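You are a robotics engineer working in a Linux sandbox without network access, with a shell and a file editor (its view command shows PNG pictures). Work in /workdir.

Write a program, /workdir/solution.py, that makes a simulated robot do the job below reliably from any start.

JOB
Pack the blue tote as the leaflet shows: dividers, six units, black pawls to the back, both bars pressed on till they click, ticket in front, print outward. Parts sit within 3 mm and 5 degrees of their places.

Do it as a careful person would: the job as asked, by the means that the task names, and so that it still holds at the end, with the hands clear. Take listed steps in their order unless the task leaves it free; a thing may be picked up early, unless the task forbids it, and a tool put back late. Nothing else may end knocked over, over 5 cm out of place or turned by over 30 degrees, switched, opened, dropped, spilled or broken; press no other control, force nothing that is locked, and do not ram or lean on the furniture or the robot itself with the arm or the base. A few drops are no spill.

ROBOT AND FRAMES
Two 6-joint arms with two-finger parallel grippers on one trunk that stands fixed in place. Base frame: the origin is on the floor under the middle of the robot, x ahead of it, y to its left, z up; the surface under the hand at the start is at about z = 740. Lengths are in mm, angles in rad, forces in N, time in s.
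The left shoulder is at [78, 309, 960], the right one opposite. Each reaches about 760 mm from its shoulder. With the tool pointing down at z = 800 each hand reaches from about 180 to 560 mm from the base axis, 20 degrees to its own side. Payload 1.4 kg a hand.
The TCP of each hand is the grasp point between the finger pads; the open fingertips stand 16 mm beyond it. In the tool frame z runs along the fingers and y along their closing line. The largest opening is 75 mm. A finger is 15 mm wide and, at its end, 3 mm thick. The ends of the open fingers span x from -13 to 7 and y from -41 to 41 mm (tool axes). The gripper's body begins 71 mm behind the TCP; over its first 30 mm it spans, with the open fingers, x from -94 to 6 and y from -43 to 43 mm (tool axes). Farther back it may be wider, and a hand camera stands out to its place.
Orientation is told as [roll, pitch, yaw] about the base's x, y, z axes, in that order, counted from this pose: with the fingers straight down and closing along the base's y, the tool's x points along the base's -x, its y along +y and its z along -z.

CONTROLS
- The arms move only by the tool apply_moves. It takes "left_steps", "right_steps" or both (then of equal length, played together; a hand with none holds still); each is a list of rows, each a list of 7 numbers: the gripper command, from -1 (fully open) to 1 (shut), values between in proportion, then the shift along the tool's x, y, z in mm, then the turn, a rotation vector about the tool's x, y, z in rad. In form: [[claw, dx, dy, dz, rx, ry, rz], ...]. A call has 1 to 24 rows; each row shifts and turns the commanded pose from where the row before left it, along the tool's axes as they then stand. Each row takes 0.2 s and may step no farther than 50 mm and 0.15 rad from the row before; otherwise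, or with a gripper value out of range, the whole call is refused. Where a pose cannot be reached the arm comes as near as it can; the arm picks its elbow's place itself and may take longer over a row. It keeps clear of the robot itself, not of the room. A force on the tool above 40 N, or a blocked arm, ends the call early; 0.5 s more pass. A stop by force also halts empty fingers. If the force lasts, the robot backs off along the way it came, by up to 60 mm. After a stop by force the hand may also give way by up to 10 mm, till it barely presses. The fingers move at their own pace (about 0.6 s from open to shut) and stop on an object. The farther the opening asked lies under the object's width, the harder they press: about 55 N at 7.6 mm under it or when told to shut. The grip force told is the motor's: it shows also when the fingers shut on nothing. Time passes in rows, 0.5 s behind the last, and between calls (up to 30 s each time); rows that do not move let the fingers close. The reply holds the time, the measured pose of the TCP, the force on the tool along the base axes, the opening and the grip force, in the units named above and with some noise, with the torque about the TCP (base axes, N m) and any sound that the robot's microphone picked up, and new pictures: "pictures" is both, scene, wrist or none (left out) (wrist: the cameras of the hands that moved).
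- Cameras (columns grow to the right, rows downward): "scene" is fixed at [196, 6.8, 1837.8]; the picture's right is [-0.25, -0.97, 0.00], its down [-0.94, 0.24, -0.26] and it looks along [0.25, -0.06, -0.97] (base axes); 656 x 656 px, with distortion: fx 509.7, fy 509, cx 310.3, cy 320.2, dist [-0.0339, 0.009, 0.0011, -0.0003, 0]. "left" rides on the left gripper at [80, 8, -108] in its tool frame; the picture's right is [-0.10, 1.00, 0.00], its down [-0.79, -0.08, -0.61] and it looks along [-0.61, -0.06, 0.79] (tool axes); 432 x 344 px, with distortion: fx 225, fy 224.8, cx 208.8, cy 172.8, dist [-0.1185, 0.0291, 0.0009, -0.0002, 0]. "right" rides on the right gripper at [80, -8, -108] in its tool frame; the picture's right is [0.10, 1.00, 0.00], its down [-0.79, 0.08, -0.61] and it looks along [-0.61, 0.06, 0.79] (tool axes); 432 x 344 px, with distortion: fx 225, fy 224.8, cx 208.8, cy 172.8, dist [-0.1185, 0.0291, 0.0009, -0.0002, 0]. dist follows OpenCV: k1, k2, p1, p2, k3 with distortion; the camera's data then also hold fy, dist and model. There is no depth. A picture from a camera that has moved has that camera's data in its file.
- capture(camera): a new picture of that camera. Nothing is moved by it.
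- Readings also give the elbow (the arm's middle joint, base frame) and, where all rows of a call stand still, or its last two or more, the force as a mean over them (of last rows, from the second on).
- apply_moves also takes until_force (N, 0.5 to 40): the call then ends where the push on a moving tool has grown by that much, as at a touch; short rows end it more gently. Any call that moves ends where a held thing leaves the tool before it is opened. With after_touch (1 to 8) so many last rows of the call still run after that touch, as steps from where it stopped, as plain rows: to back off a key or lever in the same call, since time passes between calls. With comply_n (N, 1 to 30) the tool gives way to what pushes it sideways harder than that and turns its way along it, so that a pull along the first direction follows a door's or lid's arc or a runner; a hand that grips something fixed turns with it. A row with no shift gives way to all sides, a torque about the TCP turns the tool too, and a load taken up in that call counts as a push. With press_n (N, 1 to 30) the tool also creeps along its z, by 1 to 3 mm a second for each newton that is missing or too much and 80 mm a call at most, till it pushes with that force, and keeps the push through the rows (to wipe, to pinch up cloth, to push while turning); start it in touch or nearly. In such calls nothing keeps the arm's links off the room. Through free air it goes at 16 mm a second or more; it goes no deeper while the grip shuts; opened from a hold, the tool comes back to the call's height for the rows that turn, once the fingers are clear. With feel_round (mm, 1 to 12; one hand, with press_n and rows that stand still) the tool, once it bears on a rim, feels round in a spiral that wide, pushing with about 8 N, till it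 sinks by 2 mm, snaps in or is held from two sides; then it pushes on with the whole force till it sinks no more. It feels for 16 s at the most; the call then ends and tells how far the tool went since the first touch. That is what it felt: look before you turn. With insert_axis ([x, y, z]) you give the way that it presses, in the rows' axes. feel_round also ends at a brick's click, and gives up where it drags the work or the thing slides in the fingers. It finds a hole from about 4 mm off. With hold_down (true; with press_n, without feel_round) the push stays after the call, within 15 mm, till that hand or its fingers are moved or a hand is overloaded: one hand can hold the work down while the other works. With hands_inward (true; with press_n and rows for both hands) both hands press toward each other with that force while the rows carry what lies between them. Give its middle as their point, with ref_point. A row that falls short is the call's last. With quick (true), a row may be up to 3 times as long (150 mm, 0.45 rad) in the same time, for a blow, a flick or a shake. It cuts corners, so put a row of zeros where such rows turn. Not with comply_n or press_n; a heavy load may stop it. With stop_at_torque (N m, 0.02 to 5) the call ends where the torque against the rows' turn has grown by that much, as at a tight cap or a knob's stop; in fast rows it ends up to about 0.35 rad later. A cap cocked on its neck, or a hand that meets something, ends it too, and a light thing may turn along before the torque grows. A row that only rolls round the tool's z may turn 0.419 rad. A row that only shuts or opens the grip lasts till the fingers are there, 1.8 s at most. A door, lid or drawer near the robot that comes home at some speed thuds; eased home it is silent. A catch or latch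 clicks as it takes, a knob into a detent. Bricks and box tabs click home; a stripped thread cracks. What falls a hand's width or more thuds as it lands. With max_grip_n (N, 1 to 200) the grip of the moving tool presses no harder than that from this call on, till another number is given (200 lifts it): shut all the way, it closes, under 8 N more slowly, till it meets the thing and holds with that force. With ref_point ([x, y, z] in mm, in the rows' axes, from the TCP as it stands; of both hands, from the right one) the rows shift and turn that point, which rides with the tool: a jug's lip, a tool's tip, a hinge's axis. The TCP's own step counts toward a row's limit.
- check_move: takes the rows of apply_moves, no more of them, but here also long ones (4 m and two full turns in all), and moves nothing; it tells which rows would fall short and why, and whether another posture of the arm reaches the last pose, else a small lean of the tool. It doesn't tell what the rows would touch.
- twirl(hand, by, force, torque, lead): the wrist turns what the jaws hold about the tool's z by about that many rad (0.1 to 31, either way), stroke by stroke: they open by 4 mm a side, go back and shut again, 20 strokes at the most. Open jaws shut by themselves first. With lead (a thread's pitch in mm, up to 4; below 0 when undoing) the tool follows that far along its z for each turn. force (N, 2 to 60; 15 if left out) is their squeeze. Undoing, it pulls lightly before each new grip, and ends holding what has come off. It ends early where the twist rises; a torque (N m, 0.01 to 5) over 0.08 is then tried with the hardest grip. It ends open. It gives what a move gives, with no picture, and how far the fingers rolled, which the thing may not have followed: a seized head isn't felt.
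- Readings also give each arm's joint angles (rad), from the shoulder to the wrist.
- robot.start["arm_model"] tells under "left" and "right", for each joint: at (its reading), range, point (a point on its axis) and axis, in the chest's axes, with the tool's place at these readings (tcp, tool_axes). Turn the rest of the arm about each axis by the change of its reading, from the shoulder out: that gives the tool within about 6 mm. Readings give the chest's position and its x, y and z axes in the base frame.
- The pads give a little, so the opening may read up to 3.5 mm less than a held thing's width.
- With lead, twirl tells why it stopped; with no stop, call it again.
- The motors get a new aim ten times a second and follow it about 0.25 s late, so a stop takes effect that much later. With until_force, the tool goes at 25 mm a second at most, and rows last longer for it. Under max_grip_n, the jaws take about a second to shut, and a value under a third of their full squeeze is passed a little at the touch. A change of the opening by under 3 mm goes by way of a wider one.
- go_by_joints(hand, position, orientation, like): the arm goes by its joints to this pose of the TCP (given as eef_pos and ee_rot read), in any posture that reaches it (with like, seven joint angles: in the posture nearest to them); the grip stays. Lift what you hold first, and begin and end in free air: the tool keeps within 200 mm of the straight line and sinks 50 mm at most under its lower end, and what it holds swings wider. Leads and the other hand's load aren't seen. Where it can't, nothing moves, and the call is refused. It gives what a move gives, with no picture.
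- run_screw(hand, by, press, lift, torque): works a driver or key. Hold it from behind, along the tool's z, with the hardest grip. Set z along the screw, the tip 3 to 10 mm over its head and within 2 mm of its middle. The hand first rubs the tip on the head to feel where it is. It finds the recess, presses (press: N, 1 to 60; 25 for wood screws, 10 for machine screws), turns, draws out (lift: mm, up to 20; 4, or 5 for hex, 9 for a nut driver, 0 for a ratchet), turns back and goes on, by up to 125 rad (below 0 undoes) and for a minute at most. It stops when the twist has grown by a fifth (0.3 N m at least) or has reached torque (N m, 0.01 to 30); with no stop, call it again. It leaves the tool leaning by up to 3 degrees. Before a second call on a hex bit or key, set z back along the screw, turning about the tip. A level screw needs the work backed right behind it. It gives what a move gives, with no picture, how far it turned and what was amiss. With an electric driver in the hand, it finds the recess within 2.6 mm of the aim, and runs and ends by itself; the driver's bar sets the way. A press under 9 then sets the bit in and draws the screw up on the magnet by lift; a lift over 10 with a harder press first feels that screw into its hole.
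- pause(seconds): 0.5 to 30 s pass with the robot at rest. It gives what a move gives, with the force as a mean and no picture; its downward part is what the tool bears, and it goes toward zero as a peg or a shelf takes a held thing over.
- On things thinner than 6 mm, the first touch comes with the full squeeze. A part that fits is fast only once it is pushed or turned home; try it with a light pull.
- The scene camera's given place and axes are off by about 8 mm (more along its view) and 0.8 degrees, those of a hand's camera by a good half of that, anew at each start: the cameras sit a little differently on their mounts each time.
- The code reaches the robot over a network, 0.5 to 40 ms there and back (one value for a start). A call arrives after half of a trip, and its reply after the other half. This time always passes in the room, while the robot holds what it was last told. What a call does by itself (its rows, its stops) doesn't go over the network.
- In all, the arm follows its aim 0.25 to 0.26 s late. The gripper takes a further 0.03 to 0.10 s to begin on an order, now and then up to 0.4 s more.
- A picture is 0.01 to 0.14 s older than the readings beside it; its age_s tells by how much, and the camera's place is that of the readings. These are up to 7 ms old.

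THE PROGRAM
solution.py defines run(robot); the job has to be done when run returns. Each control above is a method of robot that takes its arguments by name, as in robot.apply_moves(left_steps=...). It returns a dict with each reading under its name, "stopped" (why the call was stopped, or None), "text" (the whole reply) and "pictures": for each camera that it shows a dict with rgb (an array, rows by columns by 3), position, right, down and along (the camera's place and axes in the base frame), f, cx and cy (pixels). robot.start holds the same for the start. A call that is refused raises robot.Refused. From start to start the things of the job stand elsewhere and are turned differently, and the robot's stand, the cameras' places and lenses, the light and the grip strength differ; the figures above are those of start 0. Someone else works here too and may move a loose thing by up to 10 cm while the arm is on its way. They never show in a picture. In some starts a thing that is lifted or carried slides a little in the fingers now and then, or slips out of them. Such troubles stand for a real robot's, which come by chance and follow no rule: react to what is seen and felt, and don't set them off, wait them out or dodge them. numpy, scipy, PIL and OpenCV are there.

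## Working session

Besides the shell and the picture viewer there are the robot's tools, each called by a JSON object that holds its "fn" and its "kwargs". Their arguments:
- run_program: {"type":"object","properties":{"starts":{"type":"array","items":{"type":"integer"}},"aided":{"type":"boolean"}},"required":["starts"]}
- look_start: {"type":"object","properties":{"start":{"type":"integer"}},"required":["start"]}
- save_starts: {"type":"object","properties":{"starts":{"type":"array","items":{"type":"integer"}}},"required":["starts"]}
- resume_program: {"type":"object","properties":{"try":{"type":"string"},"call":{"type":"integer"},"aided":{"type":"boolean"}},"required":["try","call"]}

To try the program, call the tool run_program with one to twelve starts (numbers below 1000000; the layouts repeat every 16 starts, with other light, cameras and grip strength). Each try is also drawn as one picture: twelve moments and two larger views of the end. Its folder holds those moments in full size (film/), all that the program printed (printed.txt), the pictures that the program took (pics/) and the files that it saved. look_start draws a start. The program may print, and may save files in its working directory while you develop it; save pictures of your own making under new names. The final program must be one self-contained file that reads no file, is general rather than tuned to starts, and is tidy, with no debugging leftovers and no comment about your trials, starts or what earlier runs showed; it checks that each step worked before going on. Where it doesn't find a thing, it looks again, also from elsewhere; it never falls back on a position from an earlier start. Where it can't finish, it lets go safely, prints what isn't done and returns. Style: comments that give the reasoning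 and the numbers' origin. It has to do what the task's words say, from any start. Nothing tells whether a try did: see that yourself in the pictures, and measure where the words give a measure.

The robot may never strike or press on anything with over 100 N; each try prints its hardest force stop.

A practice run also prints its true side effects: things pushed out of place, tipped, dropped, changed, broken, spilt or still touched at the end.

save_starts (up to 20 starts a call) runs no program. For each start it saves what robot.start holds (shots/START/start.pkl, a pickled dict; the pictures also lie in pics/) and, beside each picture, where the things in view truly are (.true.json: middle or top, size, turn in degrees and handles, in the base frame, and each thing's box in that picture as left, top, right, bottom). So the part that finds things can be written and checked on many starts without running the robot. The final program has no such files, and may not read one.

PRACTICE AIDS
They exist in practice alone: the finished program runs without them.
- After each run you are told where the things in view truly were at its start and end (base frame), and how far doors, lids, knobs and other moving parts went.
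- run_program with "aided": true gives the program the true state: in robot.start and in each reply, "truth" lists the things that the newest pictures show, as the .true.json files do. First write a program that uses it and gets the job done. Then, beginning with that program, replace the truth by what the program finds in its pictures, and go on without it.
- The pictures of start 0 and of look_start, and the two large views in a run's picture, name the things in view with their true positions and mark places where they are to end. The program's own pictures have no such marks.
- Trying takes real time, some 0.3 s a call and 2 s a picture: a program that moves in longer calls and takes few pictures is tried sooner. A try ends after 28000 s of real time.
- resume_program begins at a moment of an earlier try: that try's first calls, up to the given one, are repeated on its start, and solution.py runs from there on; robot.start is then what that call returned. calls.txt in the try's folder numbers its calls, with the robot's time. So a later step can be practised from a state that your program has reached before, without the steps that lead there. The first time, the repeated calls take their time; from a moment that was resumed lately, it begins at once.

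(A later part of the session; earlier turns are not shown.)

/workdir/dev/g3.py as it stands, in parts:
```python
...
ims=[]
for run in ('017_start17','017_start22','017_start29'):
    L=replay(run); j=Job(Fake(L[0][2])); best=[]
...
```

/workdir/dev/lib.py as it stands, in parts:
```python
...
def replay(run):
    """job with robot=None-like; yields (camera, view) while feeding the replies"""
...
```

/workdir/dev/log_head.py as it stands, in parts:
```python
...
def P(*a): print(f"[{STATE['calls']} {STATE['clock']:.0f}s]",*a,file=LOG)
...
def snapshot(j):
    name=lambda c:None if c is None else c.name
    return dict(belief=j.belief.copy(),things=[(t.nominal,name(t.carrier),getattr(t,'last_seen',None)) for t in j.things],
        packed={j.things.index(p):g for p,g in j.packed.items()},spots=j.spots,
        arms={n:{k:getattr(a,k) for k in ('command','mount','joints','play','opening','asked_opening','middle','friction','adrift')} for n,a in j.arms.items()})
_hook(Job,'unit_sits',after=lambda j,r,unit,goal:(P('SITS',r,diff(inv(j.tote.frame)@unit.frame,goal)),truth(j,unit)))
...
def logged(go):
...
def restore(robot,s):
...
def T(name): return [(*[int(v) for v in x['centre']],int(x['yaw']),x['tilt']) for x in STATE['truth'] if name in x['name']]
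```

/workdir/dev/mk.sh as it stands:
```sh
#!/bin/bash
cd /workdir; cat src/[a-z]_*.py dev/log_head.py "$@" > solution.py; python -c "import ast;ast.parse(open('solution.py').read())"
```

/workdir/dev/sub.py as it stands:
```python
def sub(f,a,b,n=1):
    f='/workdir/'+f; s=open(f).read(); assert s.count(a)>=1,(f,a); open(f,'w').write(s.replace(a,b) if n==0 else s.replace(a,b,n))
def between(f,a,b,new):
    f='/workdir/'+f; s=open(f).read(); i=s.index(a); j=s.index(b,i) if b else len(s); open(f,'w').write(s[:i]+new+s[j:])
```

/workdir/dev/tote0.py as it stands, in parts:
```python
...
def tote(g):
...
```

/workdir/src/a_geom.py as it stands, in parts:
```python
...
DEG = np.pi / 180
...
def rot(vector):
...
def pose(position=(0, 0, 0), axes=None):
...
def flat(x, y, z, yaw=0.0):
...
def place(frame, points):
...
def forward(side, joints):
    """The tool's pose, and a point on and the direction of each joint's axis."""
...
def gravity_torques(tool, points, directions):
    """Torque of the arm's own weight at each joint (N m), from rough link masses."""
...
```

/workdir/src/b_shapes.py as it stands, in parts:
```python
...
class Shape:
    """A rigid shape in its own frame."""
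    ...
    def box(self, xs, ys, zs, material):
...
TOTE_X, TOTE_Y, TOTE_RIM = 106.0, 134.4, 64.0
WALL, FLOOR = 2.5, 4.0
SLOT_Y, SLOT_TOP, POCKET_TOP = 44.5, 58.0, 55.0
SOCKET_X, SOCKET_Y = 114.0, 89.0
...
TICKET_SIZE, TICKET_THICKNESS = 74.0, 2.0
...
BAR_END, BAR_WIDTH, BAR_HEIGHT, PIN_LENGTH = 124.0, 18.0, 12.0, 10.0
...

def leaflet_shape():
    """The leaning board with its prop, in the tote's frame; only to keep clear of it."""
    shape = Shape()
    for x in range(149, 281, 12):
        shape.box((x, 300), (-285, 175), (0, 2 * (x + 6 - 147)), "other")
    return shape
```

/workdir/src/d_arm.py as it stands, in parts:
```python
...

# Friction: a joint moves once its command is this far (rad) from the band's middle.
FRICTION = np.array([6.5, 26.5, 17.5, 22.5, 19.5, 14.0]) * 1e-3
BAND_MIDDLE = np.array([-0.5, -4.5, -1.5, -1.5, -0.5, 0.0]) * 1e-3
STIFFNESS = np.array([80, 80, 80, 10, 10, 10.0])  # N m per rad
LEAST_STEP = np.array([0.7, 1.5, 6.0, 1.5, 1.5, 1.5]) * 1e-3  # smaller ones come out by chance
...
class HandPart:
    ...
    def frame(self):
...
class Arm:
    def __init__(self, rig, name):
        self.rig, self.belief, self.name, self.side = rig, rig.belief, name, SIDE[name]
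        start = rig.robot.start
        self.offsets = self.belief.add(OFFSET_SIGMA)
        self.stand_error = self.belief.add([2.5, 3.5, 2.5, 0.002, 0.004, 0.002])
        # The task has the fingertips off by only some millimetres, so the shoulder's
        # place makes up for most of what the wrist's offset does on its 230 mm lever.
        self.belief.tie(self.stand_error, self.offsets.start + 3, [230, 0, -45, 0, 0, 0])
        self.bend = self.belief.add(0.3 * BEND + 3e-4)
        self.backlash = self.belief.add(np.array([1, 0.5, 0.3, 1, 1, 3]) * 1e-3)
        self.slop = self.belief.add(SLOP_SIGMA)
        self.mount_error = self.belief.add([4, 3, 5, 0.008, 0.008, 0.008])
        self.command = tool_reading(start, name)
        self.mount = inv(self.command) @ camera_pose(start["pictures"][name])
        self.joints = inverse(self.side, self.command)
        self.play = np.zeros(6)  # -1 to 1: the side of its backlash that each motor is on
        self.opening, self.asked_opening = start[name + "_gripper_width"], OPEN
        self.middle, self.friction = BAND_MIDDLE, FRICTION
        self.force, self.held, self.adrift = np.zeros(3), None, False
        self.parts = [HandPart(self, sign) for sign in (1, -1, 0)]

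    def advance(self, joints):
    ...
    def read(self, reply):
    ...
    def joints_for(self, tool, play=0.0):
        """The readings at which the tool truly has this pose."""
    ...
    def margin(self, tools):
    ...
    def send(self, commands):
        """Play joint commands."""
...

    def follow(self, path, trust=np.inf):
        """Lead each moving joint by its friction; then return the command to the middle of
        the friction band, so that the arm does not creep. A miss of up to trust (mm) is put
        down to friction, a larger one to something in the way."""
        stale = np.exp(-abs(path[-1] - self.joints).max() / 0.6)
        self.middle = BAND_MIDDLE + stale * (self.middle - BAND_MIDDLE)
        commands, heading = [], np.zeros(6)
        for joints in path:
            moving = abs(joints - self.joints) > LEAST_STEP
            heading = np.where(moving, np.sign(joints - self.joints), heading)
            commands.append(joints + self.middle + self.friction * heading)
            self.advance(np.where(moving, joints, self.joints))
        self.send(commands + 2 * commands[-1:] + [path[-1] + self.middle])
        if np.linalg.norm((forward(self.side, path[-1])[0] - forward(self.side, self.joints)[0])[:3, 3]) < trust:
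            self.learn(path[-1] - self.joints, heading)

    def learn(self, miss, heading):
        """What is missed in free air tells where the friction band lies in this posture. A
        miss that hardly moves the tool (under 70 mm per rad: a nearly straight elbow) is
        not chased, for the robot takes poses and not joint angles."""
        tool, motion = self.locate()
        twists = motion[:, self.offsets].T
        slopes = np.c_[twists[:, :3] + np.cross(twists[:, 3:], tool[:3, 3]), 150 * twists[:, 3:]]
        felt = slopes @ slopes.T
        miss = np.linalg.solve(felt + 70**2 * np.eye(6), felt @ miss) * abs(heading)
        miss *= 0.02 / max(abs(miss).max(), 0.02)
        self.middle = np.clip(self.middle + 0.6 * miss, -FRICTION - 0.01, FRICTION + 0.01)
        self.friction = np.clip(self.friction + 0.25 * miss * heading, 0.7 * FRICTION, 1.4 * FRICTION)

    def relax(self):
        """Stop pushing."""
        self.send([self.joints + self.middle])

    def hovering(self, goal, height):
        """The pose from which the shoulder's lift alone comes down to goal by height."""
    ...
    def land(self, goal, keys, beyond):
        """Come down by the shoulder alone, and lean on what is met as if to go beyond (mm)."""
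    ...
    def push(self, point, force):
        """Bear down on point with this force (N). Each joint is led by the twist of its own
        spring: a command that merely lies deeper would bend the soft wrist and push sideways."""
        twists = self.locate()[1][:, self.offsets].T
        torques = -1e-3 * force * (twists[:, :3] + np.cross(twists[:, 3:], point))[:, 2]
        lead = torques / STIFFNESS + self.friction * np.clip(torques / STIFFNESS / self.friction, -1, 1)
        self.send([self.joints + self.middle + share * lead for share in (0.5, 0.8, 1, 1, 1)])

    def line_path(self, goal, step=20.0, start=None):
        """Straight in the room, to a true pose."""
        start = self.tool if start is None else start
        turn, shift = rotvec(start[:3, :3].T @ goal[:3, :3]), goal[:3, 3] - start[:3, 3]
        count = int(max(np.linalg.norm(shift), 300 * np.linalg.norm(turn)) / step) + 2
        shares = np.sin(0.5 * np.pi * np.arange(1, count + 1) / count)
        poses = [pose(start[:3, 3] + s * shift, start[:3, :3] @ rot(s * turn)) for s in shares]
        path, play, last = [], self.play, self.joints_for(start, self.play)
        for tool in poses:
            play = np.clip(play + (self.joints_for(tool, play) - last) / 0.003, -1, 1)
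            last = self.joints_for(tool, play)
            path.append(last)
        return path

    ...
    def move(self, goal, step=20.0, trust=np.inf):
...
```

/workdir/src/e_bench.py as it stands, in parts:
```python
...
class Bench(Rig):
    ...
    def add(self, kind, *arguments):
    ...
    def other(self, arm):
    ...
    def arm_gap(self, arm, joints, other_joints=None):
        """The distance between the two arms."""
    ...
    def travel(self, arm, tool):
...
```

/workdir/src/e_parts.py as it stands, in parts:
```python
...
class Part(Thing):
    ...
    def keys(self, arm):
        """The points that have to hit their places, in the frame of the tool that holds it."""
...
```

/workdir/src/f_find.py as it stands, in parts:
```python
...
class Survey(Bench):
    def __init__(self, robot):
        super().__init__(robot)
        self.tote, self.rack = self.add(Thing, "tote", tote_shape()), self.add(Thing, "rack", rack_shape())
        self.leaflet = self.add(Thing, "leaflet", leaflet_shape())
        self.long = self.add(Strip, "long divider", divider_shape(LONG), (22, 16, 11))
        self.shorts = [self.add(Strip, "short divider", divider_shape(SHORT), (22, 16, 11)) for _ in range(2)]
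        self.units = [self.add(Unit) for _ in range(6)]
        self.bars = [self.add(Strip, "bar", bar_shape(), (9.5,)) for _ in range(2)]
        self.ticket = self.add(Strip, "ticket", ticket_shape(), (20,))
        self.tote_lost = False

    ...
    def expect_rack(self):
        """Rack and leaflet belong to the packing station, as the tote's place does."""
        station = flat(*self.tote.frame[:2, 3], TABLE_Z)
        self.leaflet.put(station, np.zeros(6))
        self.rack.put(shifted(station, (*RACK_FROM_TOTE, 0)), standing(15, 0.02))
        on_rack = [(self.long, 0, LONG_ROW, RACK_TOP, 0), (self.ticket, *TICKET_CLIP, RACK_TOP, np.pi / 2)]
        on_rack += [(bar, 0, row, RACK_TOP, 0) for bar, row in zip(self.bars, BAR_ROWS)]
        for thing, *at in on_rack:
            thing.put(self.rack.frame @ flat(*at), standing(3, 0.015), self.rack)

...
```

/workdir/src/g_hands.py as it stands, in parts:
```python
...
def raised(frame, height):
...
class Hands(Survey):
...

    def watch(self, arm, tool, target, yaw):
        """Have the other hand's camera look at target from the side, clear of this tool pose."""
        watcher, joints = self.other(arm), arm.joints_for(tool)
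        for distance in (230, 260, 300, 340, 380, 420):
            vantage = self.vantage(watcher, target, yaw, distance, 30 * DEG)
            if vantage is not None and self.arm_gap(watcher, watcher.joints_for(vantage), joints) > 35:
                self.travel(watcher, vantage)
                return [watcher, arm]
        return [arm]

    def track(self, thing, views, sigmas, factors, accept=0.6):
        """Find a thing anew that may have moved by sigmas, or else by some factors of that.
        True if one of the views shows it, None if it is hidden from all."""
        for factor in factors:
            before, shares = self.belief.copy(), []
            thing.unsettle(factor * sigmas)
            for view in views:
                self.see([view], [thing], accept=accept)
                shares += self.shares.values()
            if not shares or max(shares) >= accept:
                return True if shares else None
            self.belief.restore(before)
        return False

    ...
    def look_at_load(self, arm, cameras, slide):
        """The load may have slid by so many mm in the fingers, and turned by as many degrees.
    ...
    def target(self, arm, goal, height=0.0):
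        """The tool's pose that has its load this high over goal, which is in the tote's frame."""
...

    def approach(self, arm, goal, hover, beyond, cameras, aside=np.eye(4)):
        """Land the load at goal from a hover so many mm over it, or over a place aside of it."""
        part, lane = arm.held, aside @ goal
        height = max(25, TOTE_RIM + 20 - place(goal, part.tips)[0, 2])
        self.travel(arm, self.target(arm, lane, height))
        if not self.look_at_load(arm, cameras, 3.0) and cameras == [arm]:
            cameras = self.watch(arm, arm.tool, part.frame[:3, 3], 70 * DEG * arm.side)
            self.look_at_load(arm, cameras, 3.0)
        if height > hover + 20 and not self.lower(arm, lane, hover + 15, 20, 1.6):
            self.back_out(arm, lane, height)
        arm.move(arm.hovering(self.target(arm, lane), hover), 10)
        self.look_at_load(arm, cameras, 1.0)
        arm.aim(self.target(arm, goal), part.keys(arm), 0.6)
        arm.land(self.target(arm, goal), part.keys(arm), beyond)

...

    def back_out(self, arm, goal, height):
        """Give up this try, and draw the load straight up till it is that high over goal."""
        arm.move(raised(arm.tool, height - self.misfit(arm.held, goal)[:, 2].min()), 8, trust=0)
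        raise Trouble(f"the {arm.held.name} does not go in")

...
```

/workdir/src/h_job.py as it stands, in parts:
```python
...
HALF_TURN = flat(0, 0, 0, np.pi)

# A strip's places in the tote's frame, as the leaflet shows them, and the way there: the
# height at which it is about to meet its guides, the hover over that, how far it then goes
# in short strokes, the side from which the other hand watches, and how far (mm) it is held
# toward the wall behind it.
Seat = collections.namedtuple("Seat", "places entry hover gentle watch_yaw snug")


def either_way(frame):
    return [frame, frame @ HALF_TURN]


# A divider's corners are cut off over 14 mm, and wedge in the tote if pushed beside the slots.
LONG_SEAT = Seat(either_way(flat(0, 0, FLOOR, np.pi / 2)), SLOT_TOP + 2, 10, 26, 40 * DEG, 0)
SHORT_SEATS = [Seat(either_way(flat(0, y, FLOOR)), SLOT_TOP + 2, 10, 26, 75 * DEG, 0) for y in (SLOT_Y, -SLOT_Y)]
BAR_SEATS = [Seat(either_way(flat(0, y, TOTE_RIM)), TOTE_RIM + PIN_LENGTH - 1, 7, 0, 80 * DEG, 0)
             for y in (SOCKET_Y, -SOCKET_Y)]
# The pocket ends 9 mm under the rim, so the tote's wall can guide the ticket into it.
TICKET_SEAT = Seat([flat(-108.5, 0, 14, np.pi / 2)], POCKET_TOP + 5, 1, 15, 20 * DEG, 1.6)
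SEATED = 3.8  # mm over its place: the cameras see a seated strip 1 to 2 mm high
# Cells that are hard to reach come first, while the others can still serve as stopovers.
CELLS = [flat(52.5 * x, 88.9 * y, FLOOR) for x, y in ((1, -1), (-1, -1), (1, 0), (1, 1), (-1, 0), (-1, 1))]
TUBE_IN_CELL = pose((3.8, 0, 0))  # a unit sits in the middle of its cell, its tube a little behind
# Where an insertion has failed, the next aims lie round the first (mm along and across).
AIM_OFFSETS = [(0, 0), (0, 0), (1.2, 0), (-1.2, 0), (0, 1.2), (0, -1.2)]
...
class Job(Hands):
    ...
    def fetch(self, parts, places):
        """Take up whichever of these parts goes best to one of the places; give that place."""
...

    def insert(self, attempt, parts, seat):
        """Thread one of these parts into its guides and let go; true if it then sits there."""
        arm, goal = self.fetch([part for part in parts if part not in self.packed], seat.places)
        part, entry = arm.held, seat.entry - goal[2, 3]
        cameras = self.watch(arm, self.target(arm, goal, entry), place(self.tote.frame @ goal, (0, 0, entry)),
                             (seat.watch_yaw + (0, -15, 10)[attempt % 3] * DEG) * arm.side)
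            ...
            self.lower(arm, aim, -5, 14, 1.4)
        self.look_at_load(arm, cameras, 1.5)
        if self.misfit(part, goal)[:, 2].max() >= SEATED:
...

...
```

View /workdir/v/a.png

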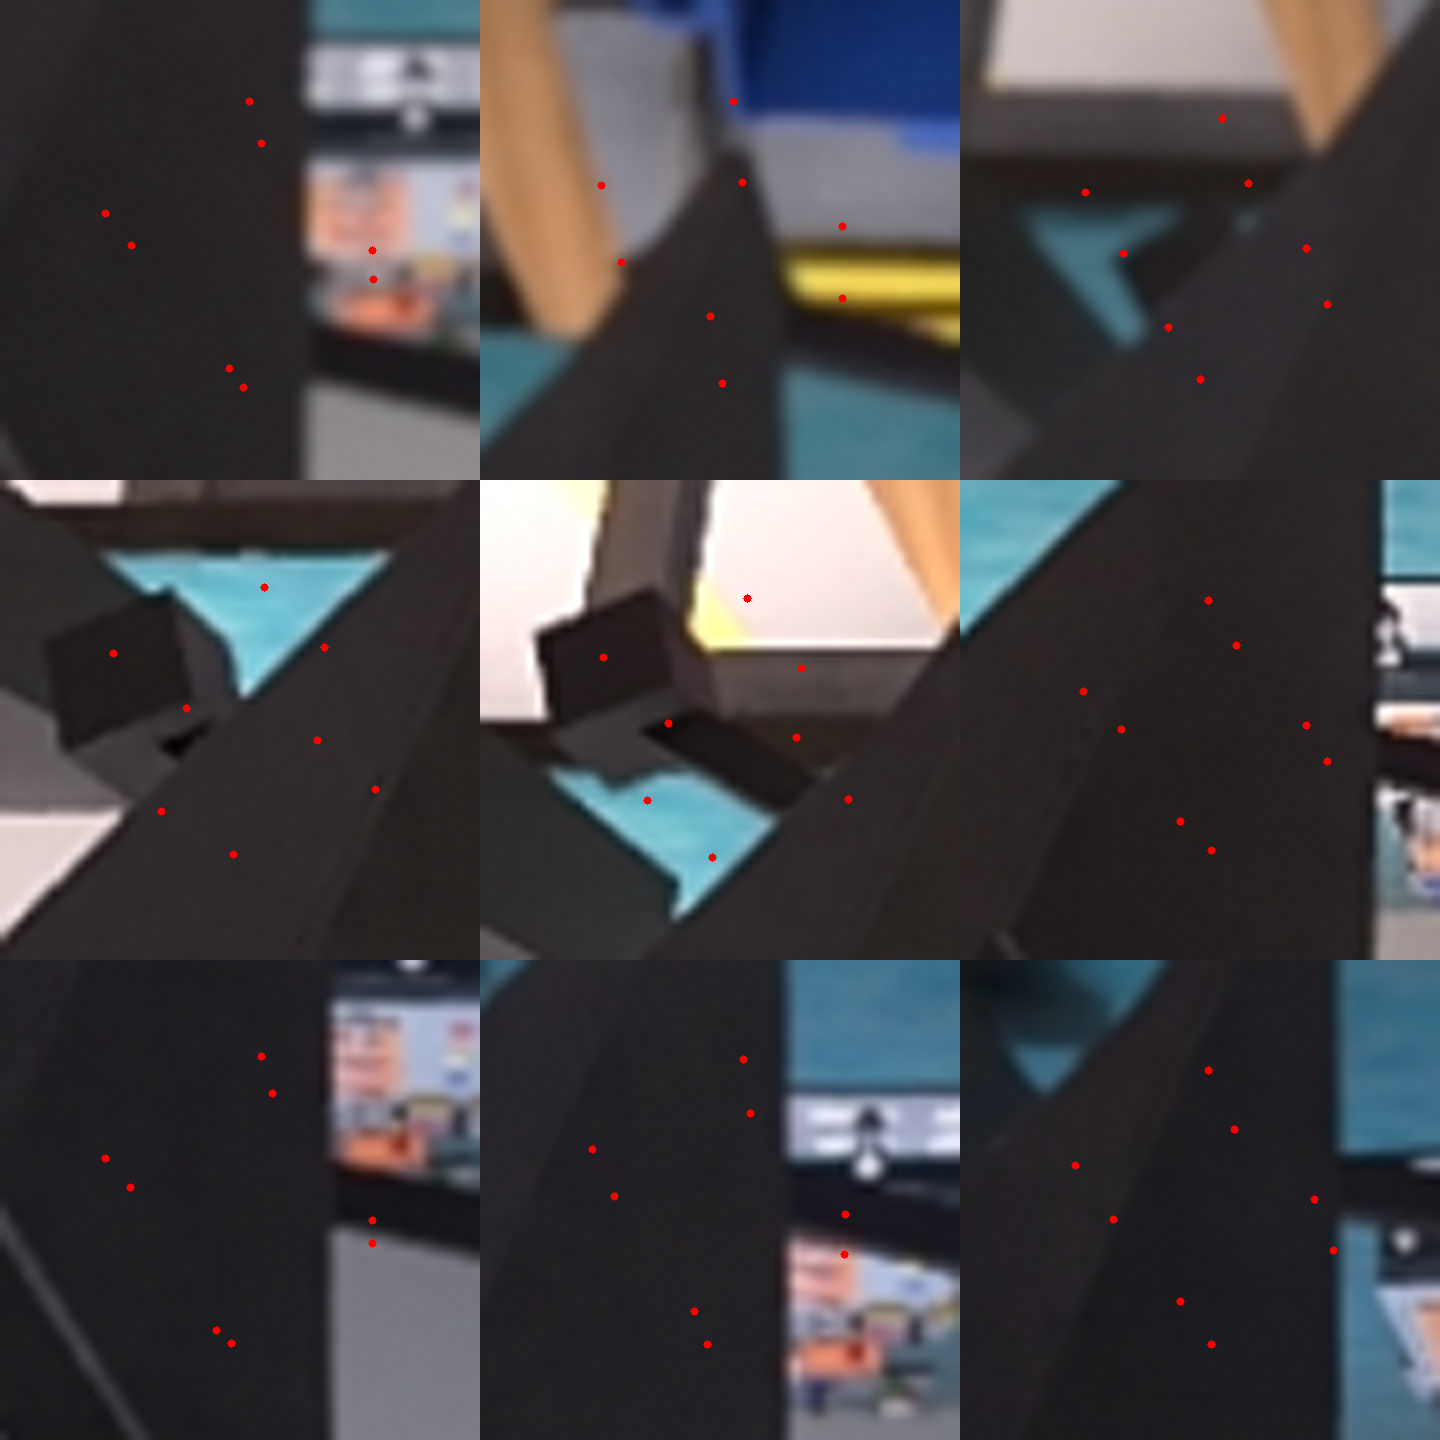

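```bash
cd /workdir/dev; cat > ed.py <<'E'
from sub import *
f='src/d_arm.py'
between(f,'# Friction: a joint','STIFFNESS =','''# Friction: a joint moves once its command is this far (rad) from the middle of a band. Fitted
# to commands and readings in free air: the arm's weight (per N m) widens the band and moves it.
FRICTION = np.array([8.9, 13.0, 18.3, 22.5, 19.3, 14.8]) * 1e-3
FRICTION_BY_WEIGHT = np.array([0, 1.9, 0, 0, 0, 0]) * 1e-3
MIDDLE_BY_WEIGHT = np.array([0, -0.5, -0.55, -0.6, 0, 0]) * 1e-3
''')
sub(f,'self.middle, self.friction = BAND_MIDDLE, FRICTION','self.band_error = np.zeros((2, 6))  # of its middle and its half width, as learnt so far')
between(f,'    def follow(','        if np.linalg.norm((forward','''    def band(self, joints):
        """The middle of the commands that leave the joints at rest there, and the half width."""
        weight = gravity_torques(*forward(self.side, joints))
        return self.band_error + [joints + MIDDLE_BY_WEIGHT * weight, FRICTION + FRICTION_BY_WEIGHT * abs(weight)]

    def follow(self, path, trust=np.inf):
        """Lead each moving joint by its friction; then return the command to the middle of
        the friction band, so that the arm does not creep. A miss of up to trust (mm) is put
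        down to friction, a larger one to something in the way."""
        self.band_error[0] *= np.exp(-abs(path[-1] - self.joints).max() / 3)
        commands, heading = [], np.zeros(6)
        for joints in path:
            moving = abs(joints - self.joints) > LEAST_STEP
            heading = np.where(moving, np.sign(joints - self.joints), heading)
            middle, friction = self.band(joints)
            commands.append(middle + friction * heading)
            self.advance(np.where(moving, joints, self.joints))
        self.send(commands + 2 * commands[-1:] + [middle])
''')
between(f,'        self.middle = np.clip(self.middle + 0.6','    def relax','''        limits = np.array([FRICTION + 0.01, 0.4 * FRICTION])
        self.band_error = np.clip(self.band_error + [0.3 * miss, 0.05 * miss * heading], -limits, limits)

''')
sub(f,'self.send([self.joints + self.middle])','self.send(self.band(self.joints)[:1])')
between(f,'        lead = torques / STIFFNESS +','    def line_path','''        middle, friction = self.band(self.joints)
        lead = torques / STIFFNESS + np.clip(torques / STIFFNESS, -friction, friction)
        self.send([middle + share * lead for share in (0.5, 0.8, 1, 1, 1)])

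''')

f='src/b_shapes.py'
between(f,'def leaflet_shape',None,'''def surroundings_shape():
    """Only to keep clear of, in the tote's frame: the leaning leaflet with its prop, and what
    lies on the benches to each side."""
    shape = Shape()
    for x in range(149, 281, 12):
        shape.box((x, 300), (-285, 175), (0, 2 * (x + 6 - 147)), "other")
    for ys in ((420, 900), (-900, -435)):
        shape.box((-330, 300), ys, (0, 60), "other")
    return shape
''')
f='src/f_find.py'
sub(f,'self.leaflet = self.add(Thing, "leaflet", leaflet_shape())','self.surroundings = self.add(Thing, "surroundings", surroundings_shape())')
sub(f,'self.leaflet.put','self.surroundings.put')

f='src/g_hands.py'
between(f,'    def watch(','    def track','''    def watch(self, arm, tools, target, yaw):
        """Have the other hand's camera look at target from the side, clear of these tool poses."""
        watcher, postures = self.other(arm), [arm.joints_for(tool) for tool in tools]
        for distance in (230, 260, 300, 340, 380, 420):
            vantage = self.vantage(watcher, target, yaw, distance, 30 * DEG)
            if vantage is not None and all(
                    self.arm_gap(watcher, watcher.joints_for(vantage), joints) > 38 for joints in postures):
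                self.travel(watcher, vantage)
                return [watcher, arm]
        return [arm]

''')
between(f,'    def approach(','    def back_out','''    def arrive(self, arm, goal, height, cameras):
        """Carry the load to this height over goal, and see how it sits in the hand there.
        Gives the cameras to go on with."""
        self.travel(arm, self.target(arm, goal, height))
        if not self.look_at_load(arm, cameras, 3.0) and cameras == [arm]:
            tools = [raised(arm.tool, rise) for rise in (-height, -height / 2, 0)]
            cameras = self.watch(arm, tools, arm.held.frame[:3, 3], 70 * DEG * arm.side)
            self.look_at_load(arm, cameras, 3.0)
        return cameras

    def approach(self, arm, goal, hover, beyond, cameras):
        """Land the load at goal from a hover so many mm over it."""
        part = arm.held
        height = max(25, TOTE_RIM + 20 - place(goal, part.tips)[0, 2])
        cameras = self.arrive(arm, goal, height, cameras)
        if height > hover + 20 and not self.lower(arm, goal, hover + 15, 20, 1.6):
            self.back_out(arm, goal, height)
        arm.move(arm.hovering(self.target(arm, goal), hover), 10)
        self.look_at_load(arm, cameras, 1.0)
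        arm.aim(self.target(arm, goal), part.keys(arm), 0.6)
        arm.land(self.target(arm, goal), part.keys(arm), beyond)

    def lower(self, arm, goal, end, stroke, slack):
        """Bring the load down to end (mm over goal) in strokes, each begun within slack of the
        line; false if it is stopped. The arm is so soft that a stroke against a stop leans on
        it with only 0.4 N per mm. Friction alone can swallow a short stroke, so a longer one
        has to confirm the stop."""
        stopped = False
        while True:
            misfit = self.misfit(arm.held, goal)
            if abs(misfit[:, :2]).max() > slack:
                arm.move(self.target(arm, goal, misfit[:, 2].mean()), trust=3.5)
            height = self.misfit(arm.held, goal)[:, 2].mean() - stroke - 3 * stopped
            height = end if height < end + stroke / 5 else height
            arm.move(self.target(arm, goal, height), max(4, stroke / 3), trust=3.5)
            short = self.misfit(arm.held, goal)[:, 2].mean() > height + 2.7 + 0.3 * stroke + 1.5 * stopped
            if (short and (stopped or stroke > 10)) or height == end:
                return not short
            stopped = short

''')

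f='src/h_job.py'
between(f,"# A strip's places in the tote",'SEATED =','''# A strip's places in the tote's frame, as the leaflet shows them, and the way there: the
# height at which it is about to meet its guides, the hover over that, how far it then goes
# in short strokes, and the side from which the other hand watches.
Seat = collections.namedtuple("Seat", "places entry hover gentle watch_yaw")


def either_way(frame):
    return [frame, frame @ HALF_TURN]


# A divider's corners are cut off over 14 mm, and wedge in the tote if pushed beside the slots.
LONG_SEAT = Seat(either_way(flat(0, 0, FLOOR, np.pi / 2)), SLOT_TOP + 2, 10, 26, 40 * DEG)
SHORT_SEATS = [Seat(either_way(flat(0, y, FLOOR)), SLOT_TOP + 2, 10, 26, 75 * DEG) for y in (SLOT_Y, -SLOT_Y)]
BAR_SEATS = [Seat(either_way(flat(0, y, TOTE_RIM)), TOTE_RIM + PIN_LENGTH - 1, 7, 0, 80 * DEG)
             for y in (SOCKET_Y, -SOCKET_Y)]
TICKET_SEAT = Seat([flat(-107.7, 0, 14, np.pi / 2)], POCKET_TOP, 0, 0, 20 * DEG)
# The pocket leaves the ticket 1 mm of play, less than the arm can hit. So one corner is dipped
# into its open middle, laid against the tote's wall and slid into the pocket's side; these then
# guide the other corner in. Each row has the first corner's place (the aims lie 3 to 4 mm
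# inside the walls), then the ticket's tilt, and its slew, which decides what touches first.
TICKET_WAY = [(-113, 23, 78, 15, 0), (-112.5, 23, 46, 15, 1), (-103.5, 23, 46, 15, 1), (-104, 40, 46, 15, 1),
              (-104.5, 41, 45, 0, -1), (-105, 39, 38, 0, 0)]
''')
between(f,'    def insert(','        self.look_at_load(arm, cameras, 1.5)','''    def enter_straight(self, attempt, arm, goal, seat, cameras):
        entry = seat.entry - goal[2, 3]
        aim = goal @ pose((*AIM_OFFSETS[attempt % len(AIM_OFFSETS)], 0))
        self.approach(arm, raised(aim, entry), seat.hover, 1, cameras)
        if not seat.gentle or self.lower(arm, aim, entry - seat.gentle, 5, 0.8):
            self.lower(arm, aim, -5, 14, 1.4)

    def enter_by_corner(self, attempt, arm, goal, cameras):
        ways = [[pose((x, side * y, z), rot(np.multiply((-side * tilt, -1, -side * slew), DEG)) @ goal[:3, :3])
                 @ pose((-side * TICKET_SIZE / 2, 0, 0)) for x, y, z, tilt, slew in TICKET_WAY] for side in (1, -1)]
        room = [arm.margin(np.array([self.target(arm, frame) for frame in way])).min() for way in ways]
        way = ways[(np.argmax(room) + (attempt // 2) * (min(room) > 0.02)) % 2]
        cameras = self.arrive(arm, way[0], 0, cameras)
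        arm.move(self.target(arm, way[1]), 10, trust=3.5)
        self.look_at_load(arm, cameras, 1.0)
        tools = [self.target(arm, frame) for frame in way[1:]]
        arm.follow([joints for start, end in zip(tools, tools[1:]) for joints in arm.line_path(end, 3, start)], trust=0)
        if self.misfit(arm.held, goal)[:, 2].max() < POCKET_TOP - 6 - goal[2, 3]:
            self.lower(arm, goal, -5, 14, 1.4)

    def insert(self, attempt, parts, seat):
        """Thread one of these parts into its guides and let go; true if it then sits there."""
        arm, goal = self.fetch([part for part in parts if part not in self.packed], seat.places)
        part, entry = arm.held, seat.entry - goal[2, 3]
        tools = [self.target(arm, goal, height) for height in (0, entry, max(entry + 25, 55))]
        cameras = self.watch(arm, tools, place(self.tote.frame @ goal, (0, 0, entry)),
                             (seat.watch_yaw + (0, -15, 10)[attempt % 3] * DEG) * arm.side)
        self.heard = ""
        if part is self.ticket:
            self.enter_by_corner(attempt, arm, goal, cameras)
        else:
            self.enter_straight(attempt, arm, goal, seat, cameras)
''')
for f in ('dev/log_head.py','dev/snap.py'):
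    sub(f,"'middle','friction'","'band_error'" if 'log' in f else "'middle','friction','band_error'")
sub('dev/snap.py',"'adrift')}","'adrift') if hasattr(a,k)}")
E
python ed.py; cd ..; grep -n "PICK right ticket" -A14 runs/017_start30/log.txt | cut -c1-120 | head -20; grep -n "leaflet" src/*.py
```

```text
704:[679 1229s] PICK right ticket [ 425.3 -309.5] 90 tip [ 0.   0.  55.1] lean 10
705-[683 1237s] see#280 True ticket:0.86 tote:0.83 rack:0.64 doubt 3.1 [-1.9 -0.2 -0.2] r[-0.   0.1 -0.3]
706-[685 1241s]   move right by [ -3.5  -1.1 -44.9] err [-0.9  0.3 -5.9] r[0.1 0.8 0.2] F [-0.2  0.4  0.1] 
707-[686 1241s] see#281 True ticket:0.96 tote:0.79 rack:0.53 doubt 1.5 [0.3 0.4 0.2] r[0.  0.  0.1]
708-[687 1243s]   move right by [  4.1   0.1 -23.6] err [ 0.2 -0.  -0.5] r[0.1 0.3 0.1] F [-0.4 -0.5 -1.1] 
709-[687 1243s]   aim True in 0: 0.2 -> [-0.2 -0.  -0.  -0.  -0.1 -0. ]
710-[688 1245s]   land 0 err [0.  0.1 0.2] F [ 0.1  0.  -0.3] 
711-[690 1249s]   move right by [ 0.  0. 78.] err [ 2.8 -0.2  0.9] r[ 0.1 -0.3 -0.1] F [ 1.3 -0.2 -0.6] 
712-[690 1249s]   width 0.8
713-[695 1259s] see#282 False  doubt 0.0 [ 0. -0.  0.] r[ 0. -0.  0.]
714-[695 1259s] see#283 True tote:0.93 doubt 1.6 [-0.9  0.5 -0. ] r[0.  0.  0.1]
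715-[695 1259s] see#284 False  doubt 0.0 [0. 0. 0.] r[0. 0. 0.]
716-[695 1259s] see#285 True ticket:0.75 doubt 1.2 [0.  0.5 0.2] r[-0.3  0.1  0. ]
717-[695 1259s]   load True [-110.3    0.1   86.6] r[ 0.   0.1 89.7] inhand [-0.5 -0.  -0.1 -0.1  0.3 -0. ]
718-[696 1261s]   move right by [ -0.7  -0.1 -10.6] err [1.4 0.  2.2] r[ 0.1 -0.1  0. ] F [-0.5 -0.2  1. ] 
src/b_shapes.py:146:# underside, x toward the back (the leaflet), y to the left.
src/b_shapes.py:289:    """Only to keep clear of, in the tote's frame: the leaning leaflet with its prop, and what
src/f_find.py:69:        """Rack and leaflet belong to the packing station, as the tote's place does."""
src/h_job.py:9:# A strip's places in the tote's frame, as the leaflet shows them, and the way there: the
```

```bash
cd /workdir/dev; python snap.py 017_start30 690 a; cat > x2.py <<'E'
def go(robot):
    j=restore(robot,'a'); arm=j.right; part=arm.held; goal=TICKET_SEAT.places[0]; entry=41
    tools=[j.target(arm,goal,h) for h in (0,entry,66)]
    cams=j.watch(arm,tools,place(j.tote.frame@goal,(0,0,entry)),-20*DEG)
    W=list(TICKET_WAY)
    for k,(dx,dy) in enumerate(((0,0),(0,0),(0,0),(0,0),(0,3),(0,-3),(0,3),(0,-3),(-2,0),(2,0),(-2,0),(2,0))):
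        P('X TRIAL',k,dx,dy); TICKET_WAY[:]=[(x+dx,y+dy,*r) for x,y,*r in W]
        try:
            j.enter_by_corner(k,arm,goal,cams); j.look_at_load(arm,cams,1.5)
            P('X',k,(dx,dy),j.misfit(part,goal).ravel(),T('ticket'),T('tote'))
            j.back_out(arm,goal,entry+25)
        except Trouble as e: P('X',e) if 'go in' not in str(e) else 0
run=logged(go)
E
./mk.sh dev/x2.py
```

```text
(no output)
```

{"fn": "resume_program", "kwargs": {"try": "017_start30", "call": 690, "aided": true}}

```text
start 30: the program ran to its end; ended at 1369 s after 48 calls; force stops 0; side effects: lot ticket is still touched; picture: runs/019_start30/film.png
truly, at the start (base frame, mm): long divider middle [540.0, -353.0, 777.0], turned 0.0 degrees; short divider middle [564.0, -289.0, 777.0], turned -2.0 degrees; short divider middle [575.0, -315.0, 777.0], turned 0.0 degrees; finished ratchet unit middle [435.0, 132.0, 767.0], turned 13.0 degrees; finished ratchet unit middle [429.0, 247.0, 767.0], turned -20.0 degrees; finished ratchet unit middle [565.0, 135.0, 767.0], turned 167.0 degrees; finished ratchet unit middle [560.0, 257.0, 767.0], turned 5.0 degrees; finished ratchet unit middle [704.0, 145.0, 767.0], turned 4.0 degrees; finished ratchet unit middle [725.0, 254.0, 767.0], turned -170.0 degrees; lot ticket middle [428.0, -298.0, 789.0], turned -90.0 degrees; yellow stacking bar middle [540.0, -391.0, 753.0], turned -90.0 degrees; yellow stacking bar middle [540.0, -431.0, 753.0], turned -90.0 degrees; folded blue t-shirt middle [419.0, 503.0, 769.0], turned -89.0 degrees; folded blue t-shirt middle [426.0, 506.0, 749.0], turned -91.0 degrees; blue tote middle [552.0, -85.0, 772.0], turned -90.0 degrees
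truly, at the end (base frame, mm): long divider middle [556.0, 16.0, 769.0], turned 103.0 degrees; short divider middle [546.0, 59.0, 769.0], turned 13.0 degrees; short divider middle [567.0, -28.0, 769.0], turned 13.0 degrees; finished ratchet unit middle [440.0, 165.0, 773.0], turned 17.0 degrees; finished ratchet unit middle [612.0, 24.0, 771.0], turned -168.0 degrees; finished ratchet unit middle [555.0, 193.0, 767.0], turned -172.0 degrees; finished ratchet unit middle [378.0, 71.0, 767.0], turned 70.0 degrees; finished ratchet unit middle [446.0, 239.0, 767.0], turned -59.0 degrees; finished ratchet unit middle [468.0, -172.0, 767.0], turned 175.0 degrees; lot ticket middle [427.0, -93.0, 835.0], turned -80.0 degrees; yellow stacking bar middle [584.0, 65.0, 809.0], turned 81.0 degrees; yellow stacking bar middle [546.0, -177.0, 779.0], turned -90.0 degrees; blue tote middle [556.0, 16.0, 772.0], turned -77.0 degrees; folded blue t-shirt middle [419.0, 503.0, 769.0], turned -89.0 degrees; folded blue t-shirt middle [426.0, 506.0, 749.0], turned -91.0 degrees; leaflet middle [793.0, -125.0, 873.0], turned -90.0 degrees
```

```bash
cd /workdir; cut -c1-200 runs/019_start30/log.txt | head -40; ls runs/019_start30 runs/019_start30/film; head -5 runs/019_start30/calls.txt; grep -n "TRUTH" runs/017_start30/log.txt | cut -c1-170
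```

```text
[0 0s] X TRIAL 0 0 0
[4 1262s] see#1 False tote:0.39 doubt 1.7 [ 0.  0. -0.] r[-0. -0.  0.]
[4 1262s] see#2 False tote:0.40 doubt 5.8 [ 0.  0. -0.] r[-0. -0.  0.]
[4 1262s] see#3 False tote:0.45 doubt 28.3 [ 0.  0. -0.] r[-0. -0.  0.]
[4 1262s] X the tote is not where it was
[4 1262s] X TRIAL 1 0 0
[5 1262s] see#4 False tote:0.38 doubt 1.7 [ 0. -0. -0.] r[-0. -0.  0.]
[5 1262s] see#5 False tote:0.38 doubt 5.8 [ 0. -0. -0.] r[-0. -0.  0.]
[5 1262s] see#6 False tote:0.42 doubt 28.2 [ 0. -0. -0.] r[-0. -0.  0.]
[5 1262s] see#7 True ticket:0.81 doubt 1.2 [0.1 1.7 0.9] r[ 0.3 -0.   0.1]
[5 1262s]   load True [-115.1   13.2   87.6] r[ 11.7 -12.3  89.2] inhand [-1.9 -0.1 -0.1 -0.  -0.3 -0.1]
[6 1269s]   move right by [  1.3  -0.2 -31.9] err [ 1.9 -0.6 -1.1] r[-0.1  0.2  0.2] F [ 0.3  0.4 -0.3] 
[7 1269s] see#8 False tote:0.25 doubt 2.2 [ 0. -0.  0.] r[ 0.  0. -0.]
[7 1269s] see#9 False tote:0.37 doubt 7.6 [ 0. -0.  0.] r[ 0.  0. -0.]
[7 1269s] see#10 True tote:0.57 doubt 36.8 [-11.6   4.7  -4. ] r[-2.1  1.1  5.4]
[7 1269s] see#11 False ticket:0.31 doubt 0.5 [-0.  0.  0.] r[-0.  0.  0.]
[7 1269s] see#12 False ticket:0.34 doubt 0.7 [-0.  0.  0.] r[-0.  0.  0.]
[7 1269s] X the ticket is not seen in the hand
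[7 1269s] X TRIAL 2 0 0
[9 1274s] see#13 False tote:0.29 doubt 4.7 [ 0. -0. -0.] r[-0. -0. -0.]
[9 1274s] see#14 False tote:0.42 doubt 5.7 [ 0. -0. -0.] r[-0. -0. -0.]
[9 1274s] see#15 False tote:0.54 doubt 25.8 [ 0. -0. -0.] r[-0. -0. -0.]
[9 1274s] X the tote is not where it was
[9 1274s] X TRIAL 3 0 0
[10 1274s] see#16 False tote:0.28 doubt 4.7 [ 0. -0. -0.] r[ 0.  0. -0.]
[10 1274s] see#17 False tote:0.30 doubt 5.7 [ 0. -0. -0.] r[ 0.  0. -0.]
[10 1274s] see#18 False tote:0.42 doubt 25.8 [ 0. -0. -0.] r[ 0.  0. -0.]
[10 1274s] see#19 True ticket:0.64 doubt 0.7 [ 0.  -0.4  0.5] r[-0.9 -0.1 -0. ]
[10 1274s]   load True [-111.8  -12.5   87.6] r[-13.   11.4  89.1] inhand [-1.4 -0.1 -0.5 -0.1  0.6 -0.1]
[11 1282s]   move right by [ -1.9  -2.2 -31.8] err [0.5 0.5 1.1] r[0.  0.  0.2] F [ 2.   1.  -0.9] 
[12 1282s] see#20 False tote:0.38 doubt 4.2 [ 0.  0. -0.] r[ 0. -0. -0.]
[12 1282s] see#21 False tote:0.49 doubt 6.0 [ 0.  0. -0.] r[ 0. -0. -0.]
[12 1282s] see#22 False tote:0.54 doubt 29.0 [ 0.  0. -0.] r[ 0. -0. -0.]
[12 1282s] X the tote is not where it was
[12 1282s] X TRIAL 4 0 3
[14 1288s] see#23 False tote:0.31 doubt 3.8 [ 0.  0. -0.] r[ 0. -0. -0.]
[14 1288s] see#24 False tote:0.42 doubt 6.2 [ 0.  0. -0.] r[ 0. -0. -0.]
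[14 1288s] see#25 False tote:0.48 doubt 29.2 [ 0.  0. -0.] r[ 0. -0. -0.]
[14 1288s] see#26 True ticket:0.87 doubt 0.7 [0.1 0.2 0.4] r[ 0.1 -0.  -0. ]
[14 1288s]   load True [-115.5   10.2   86.1] r[ 11.5 -12.1  89.5] inhand [-1.8 -0.1 -0.8 -0.   0.5 -0.1]
runs/019_start30:
calls.txt
film
film.png
log.pkl
log.txt
ov
pics
printed.txt
solution.py

runs/019_start30/film:
00_0s.png
01_42s.png
02_113s.png
03_160s.png
04_228s.png
05_315s.png
06_486s.png
07_670s.png
08_877s.png
09_1025s.png
10_1204s.png
11_1369s.png
1 5.6 s apply_moves
2 10.8 s apply_moves
3 10.8 s capture
4 21.2 s apply_moves
5 22.8 s apply_moves
126:[109 221s] TRUTH long divider [551.0, -84.0, 769.0] 90.0 0 [744.0, 794.0] tote ([551.0, -85.0], -90.0) | est [0.3 0.2 4.9] r[-0.1  0.  90.1]
206:[182 328s] TRUTH short divider [551.0, -40.0, 769.0] 0.0 0 [744.0, 794.0] tote ([550.0, -85.0], -90.0) | est [-0.  44.9  5.6] r[-0.2 -0.3  0. ]
250:[216 376s] TRUTH short divider [551.0, -130.0, 769.0] 0.0 0 [744.0, 794.0] tote ([551.0, -85.0], -90.0) | est [ -0.  -44.1   5.8] r[-0.2 -0.   0. ]
286:[249 438s] TRUTH unit [603.0, -175.0, 771.0] -179.0 0 [744.0, 798.0] tote ([551.0, -85.0], -90.0) | est [ 56.2 -88.7   4. ] r[-0.  -0.   0.7]
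315:[283 496s] TRUTH unit [499.0, -176.0, 771.0] -179.0 0 [744.0, 798.0] tote ([551.0, -85.0], -90.0) | est [-47.5 -91.1   4.2] r[-0.   0.   0.6]
342:[310 543s] TRUTH unit [499.0, -174.0, 771.0] 180.0 0 [744.0, 798.0] tote ([551.0, -85.0], -90.0) | est [-48.2 -88.9   4. ] r[-0.   0.   0.1]
352:[320 568s] TRUTH unit [435.0, 132.0, 767.0] 13.0 0 [740.0, 794.0] tote ([551.0, -85.0], -90.0) | est [-119.3  216.7   -0.9] r[   0.2   -0.2 -166.9]
384:[356 639s] TRUTH unit [430.0, 131.0, 767.0] -135.0 0 [740.0, 794.0] tote ([551.0, -85.0], -90.0) | est [-117.9  216.3   -1. ] r[-0.  -0.3 44.9]
386:[356 639s] TRUTH unit [430.0, 131.0, 767.0] -135.0 0 [740.0, 794.0] tote ([551.0, -85.0], -90.0) | est [-117.9  216.3   -1. ] r[-0.  -0.3 44.9]
415:[384 687s] TRUTH unit [603.0, -84.0, 771.0] 180.0 0 [744.0, 798.0] tote ([551.0, -85.0], -90.0) | est [56.6  0.7  4. ] r[-0.  -0.  -0.2]
425:[396 716s] TRUTH unit [429.0, 247.0, 767.0] -20.0 0 [740.0, 794.0] tote ([551.0, -85.0], -90.0) | est [-124.2  333.6   -0.6] r[ -0.   -0.1 160.2]
459:[432 785s] TRUTH unit [604.0, 5.0, 771.0] 179.0 0 [744.0, 798.0] tote ([551.0, -85.0], -90.0) | est [57.1 88.9  4. ] r[-0.   0.   0.4]
469:[444 820s] TRUTH unit [560.0, 257.0, 767.0] 5.0 0 [740.0, 794.0] tote ([551.0, -85.0], -90.0) | est [  5.7 342.2   0.1] r[  -1.2   -0.1 -175.2]
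501:[483 892s] TRUTH unit [427.0, 130.0, 767.0] -135.0 0 [740.0, 794.0] tote ([551.0, -85.0], -90.0) | est [-121.7  216.9    0.7] r[ 0.  -0.1 45.1]
503:[483 892s] TRUTH unit [427.0, 130.0, 767.0] -135.0 0 [740.0, 794.0] tote ([551.0, -85.0], -90.0) | est [-121.7  216.9    0.7] r[ 0.  -0.1 45.1]
530:[510 938s] TRUTH unit [498.0, -86.0, 771.0] 179.0 0 [744.0, 798.0] tote ([551.0, -85.0], -90.0) | est [-48.7  -0.4   4.1] r[-0.   0.   0.1]
573:[554 1021s] TRUTH unit [427.0, 245.0, 767.0] -44.0 0 [740.0, 794.0] tote ([551.0, -85.0], -90.0) | est [-127.   332.1   -0.2] r[  0.2   0.2 135.8]
575:[554 1021s] TRUTH unit [427.0, 245.0, 767.0] -44.0 0 [740.0, 794.0] tote ([551.0, -85.0], -90.0) | est [-127.   332.1   -0.2] r[  0.2   0.2 135.8]
614:[596 1094s] TRUTH unit [498.0, 4.0, 771.0] 179.0 0 [744.0, 798.0] tote ([551.0, -85.0], -90.0) | est [-47.6  88.6   5.3] r[ 0.3 -0.  -1. ]
616:[596 1094s] TRUTH unit [498.0, 4.0, 771.0] 179.0 0 [744.0, 798.0] tote ([551.0, -85.0], -90.0) | est [-47.6  88.6   5.3] r[ 0.3 -0.  -1. ]
652:[625 1141s] TRUTH bar [552.0, 4.0, 806.0] -90.0 0 [795.0, 817.0] tote ([551.0, -85.0], -90.0) | est [ 0.  88.9 64.6] r[ 0.1 -0.4  0.1]
695:[669 1214s] TRUTH bar [551.0, -174.0, 806.0] -90.0 0 [795.0, 817.0] tote ([551.0, -85.0], -90.0) | est [  0.1 -88.8  64.7] r[-0.1 -0.2 -0.1]
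```

View /workdir/runs/019_start30/film.png

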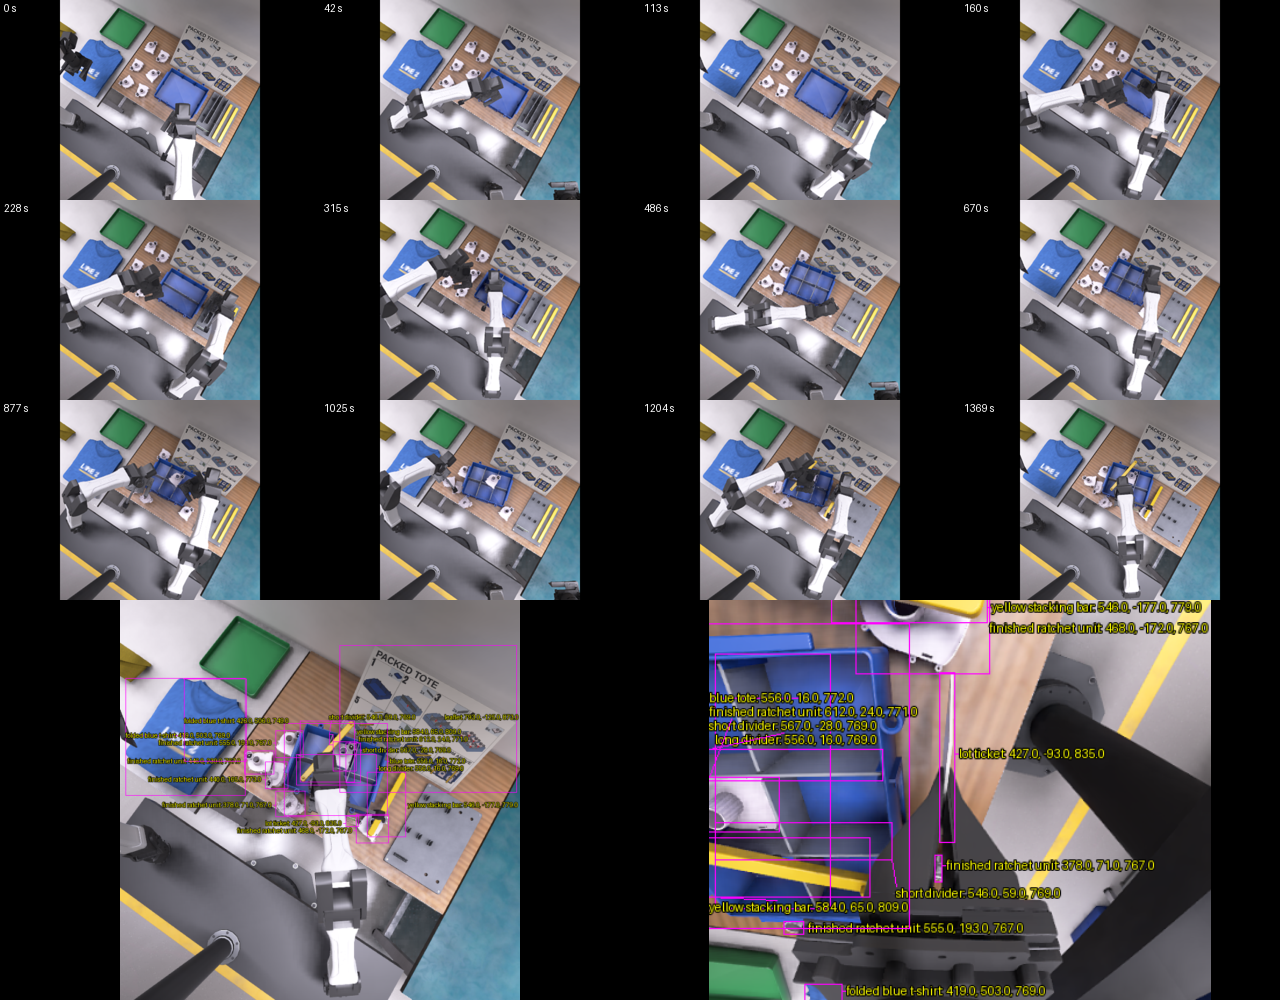

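```bash
cd /workdir/dev; grep -n "PICK left unit" -A4 ../runs/017_start22/log.txt | grep "see#" | cut -c1-60 | head -8; python - <<'E'
from lib import *
import re
L=[x for x in replay('017_start22') if x[0]!='note']
t=open('/workdir/runs/017_start22/log.txt').read().split('\n'); cs=[]
for i,l in enumerate(t):
    if 'PICK left unit' in l:
        s=[x for x in t[i:i+6] if 'see#' in x]; cs.append(int(s[-1][1:].split()[0]))
print(cs)
os.system('python pic.py 017_start22 490 '+' '.join(f'{c}:0.28,0.35,0.78,0.95' for c in cs[:6]))
E
```

```text
177-[156 300s] see#84 True unit:0.84 tote:0.94 doubt 4.8 [-3
179-[159 304s] see#85 True unit:0.68 tote:0.97 doubt 2.0 [1.
204-[185 351s] see#91 True unit:0.76 tote:0.83 doubt 4.6 [-1
206-[188 354s] see#92 True unit:0.69 tote:0.71 doubt 1.5 [0.
230-[212 394s] see#98 True unit:0.92 tote:0.89 doubt 4.0 [-0
232-[215 397s] see#99 True unit:0.84 tote:0.88 doubt 1.3 [ 0
256-[238 442s] see#105 True unit:0.73 tote:0.74 doubt 3.2 [ 
258-[241 445s] see#106 True unit:0.66 tote:0.83 doubt 1.4 [ 
[159, 188, 215, 241, 266, 294, 325, 379, 407]
```

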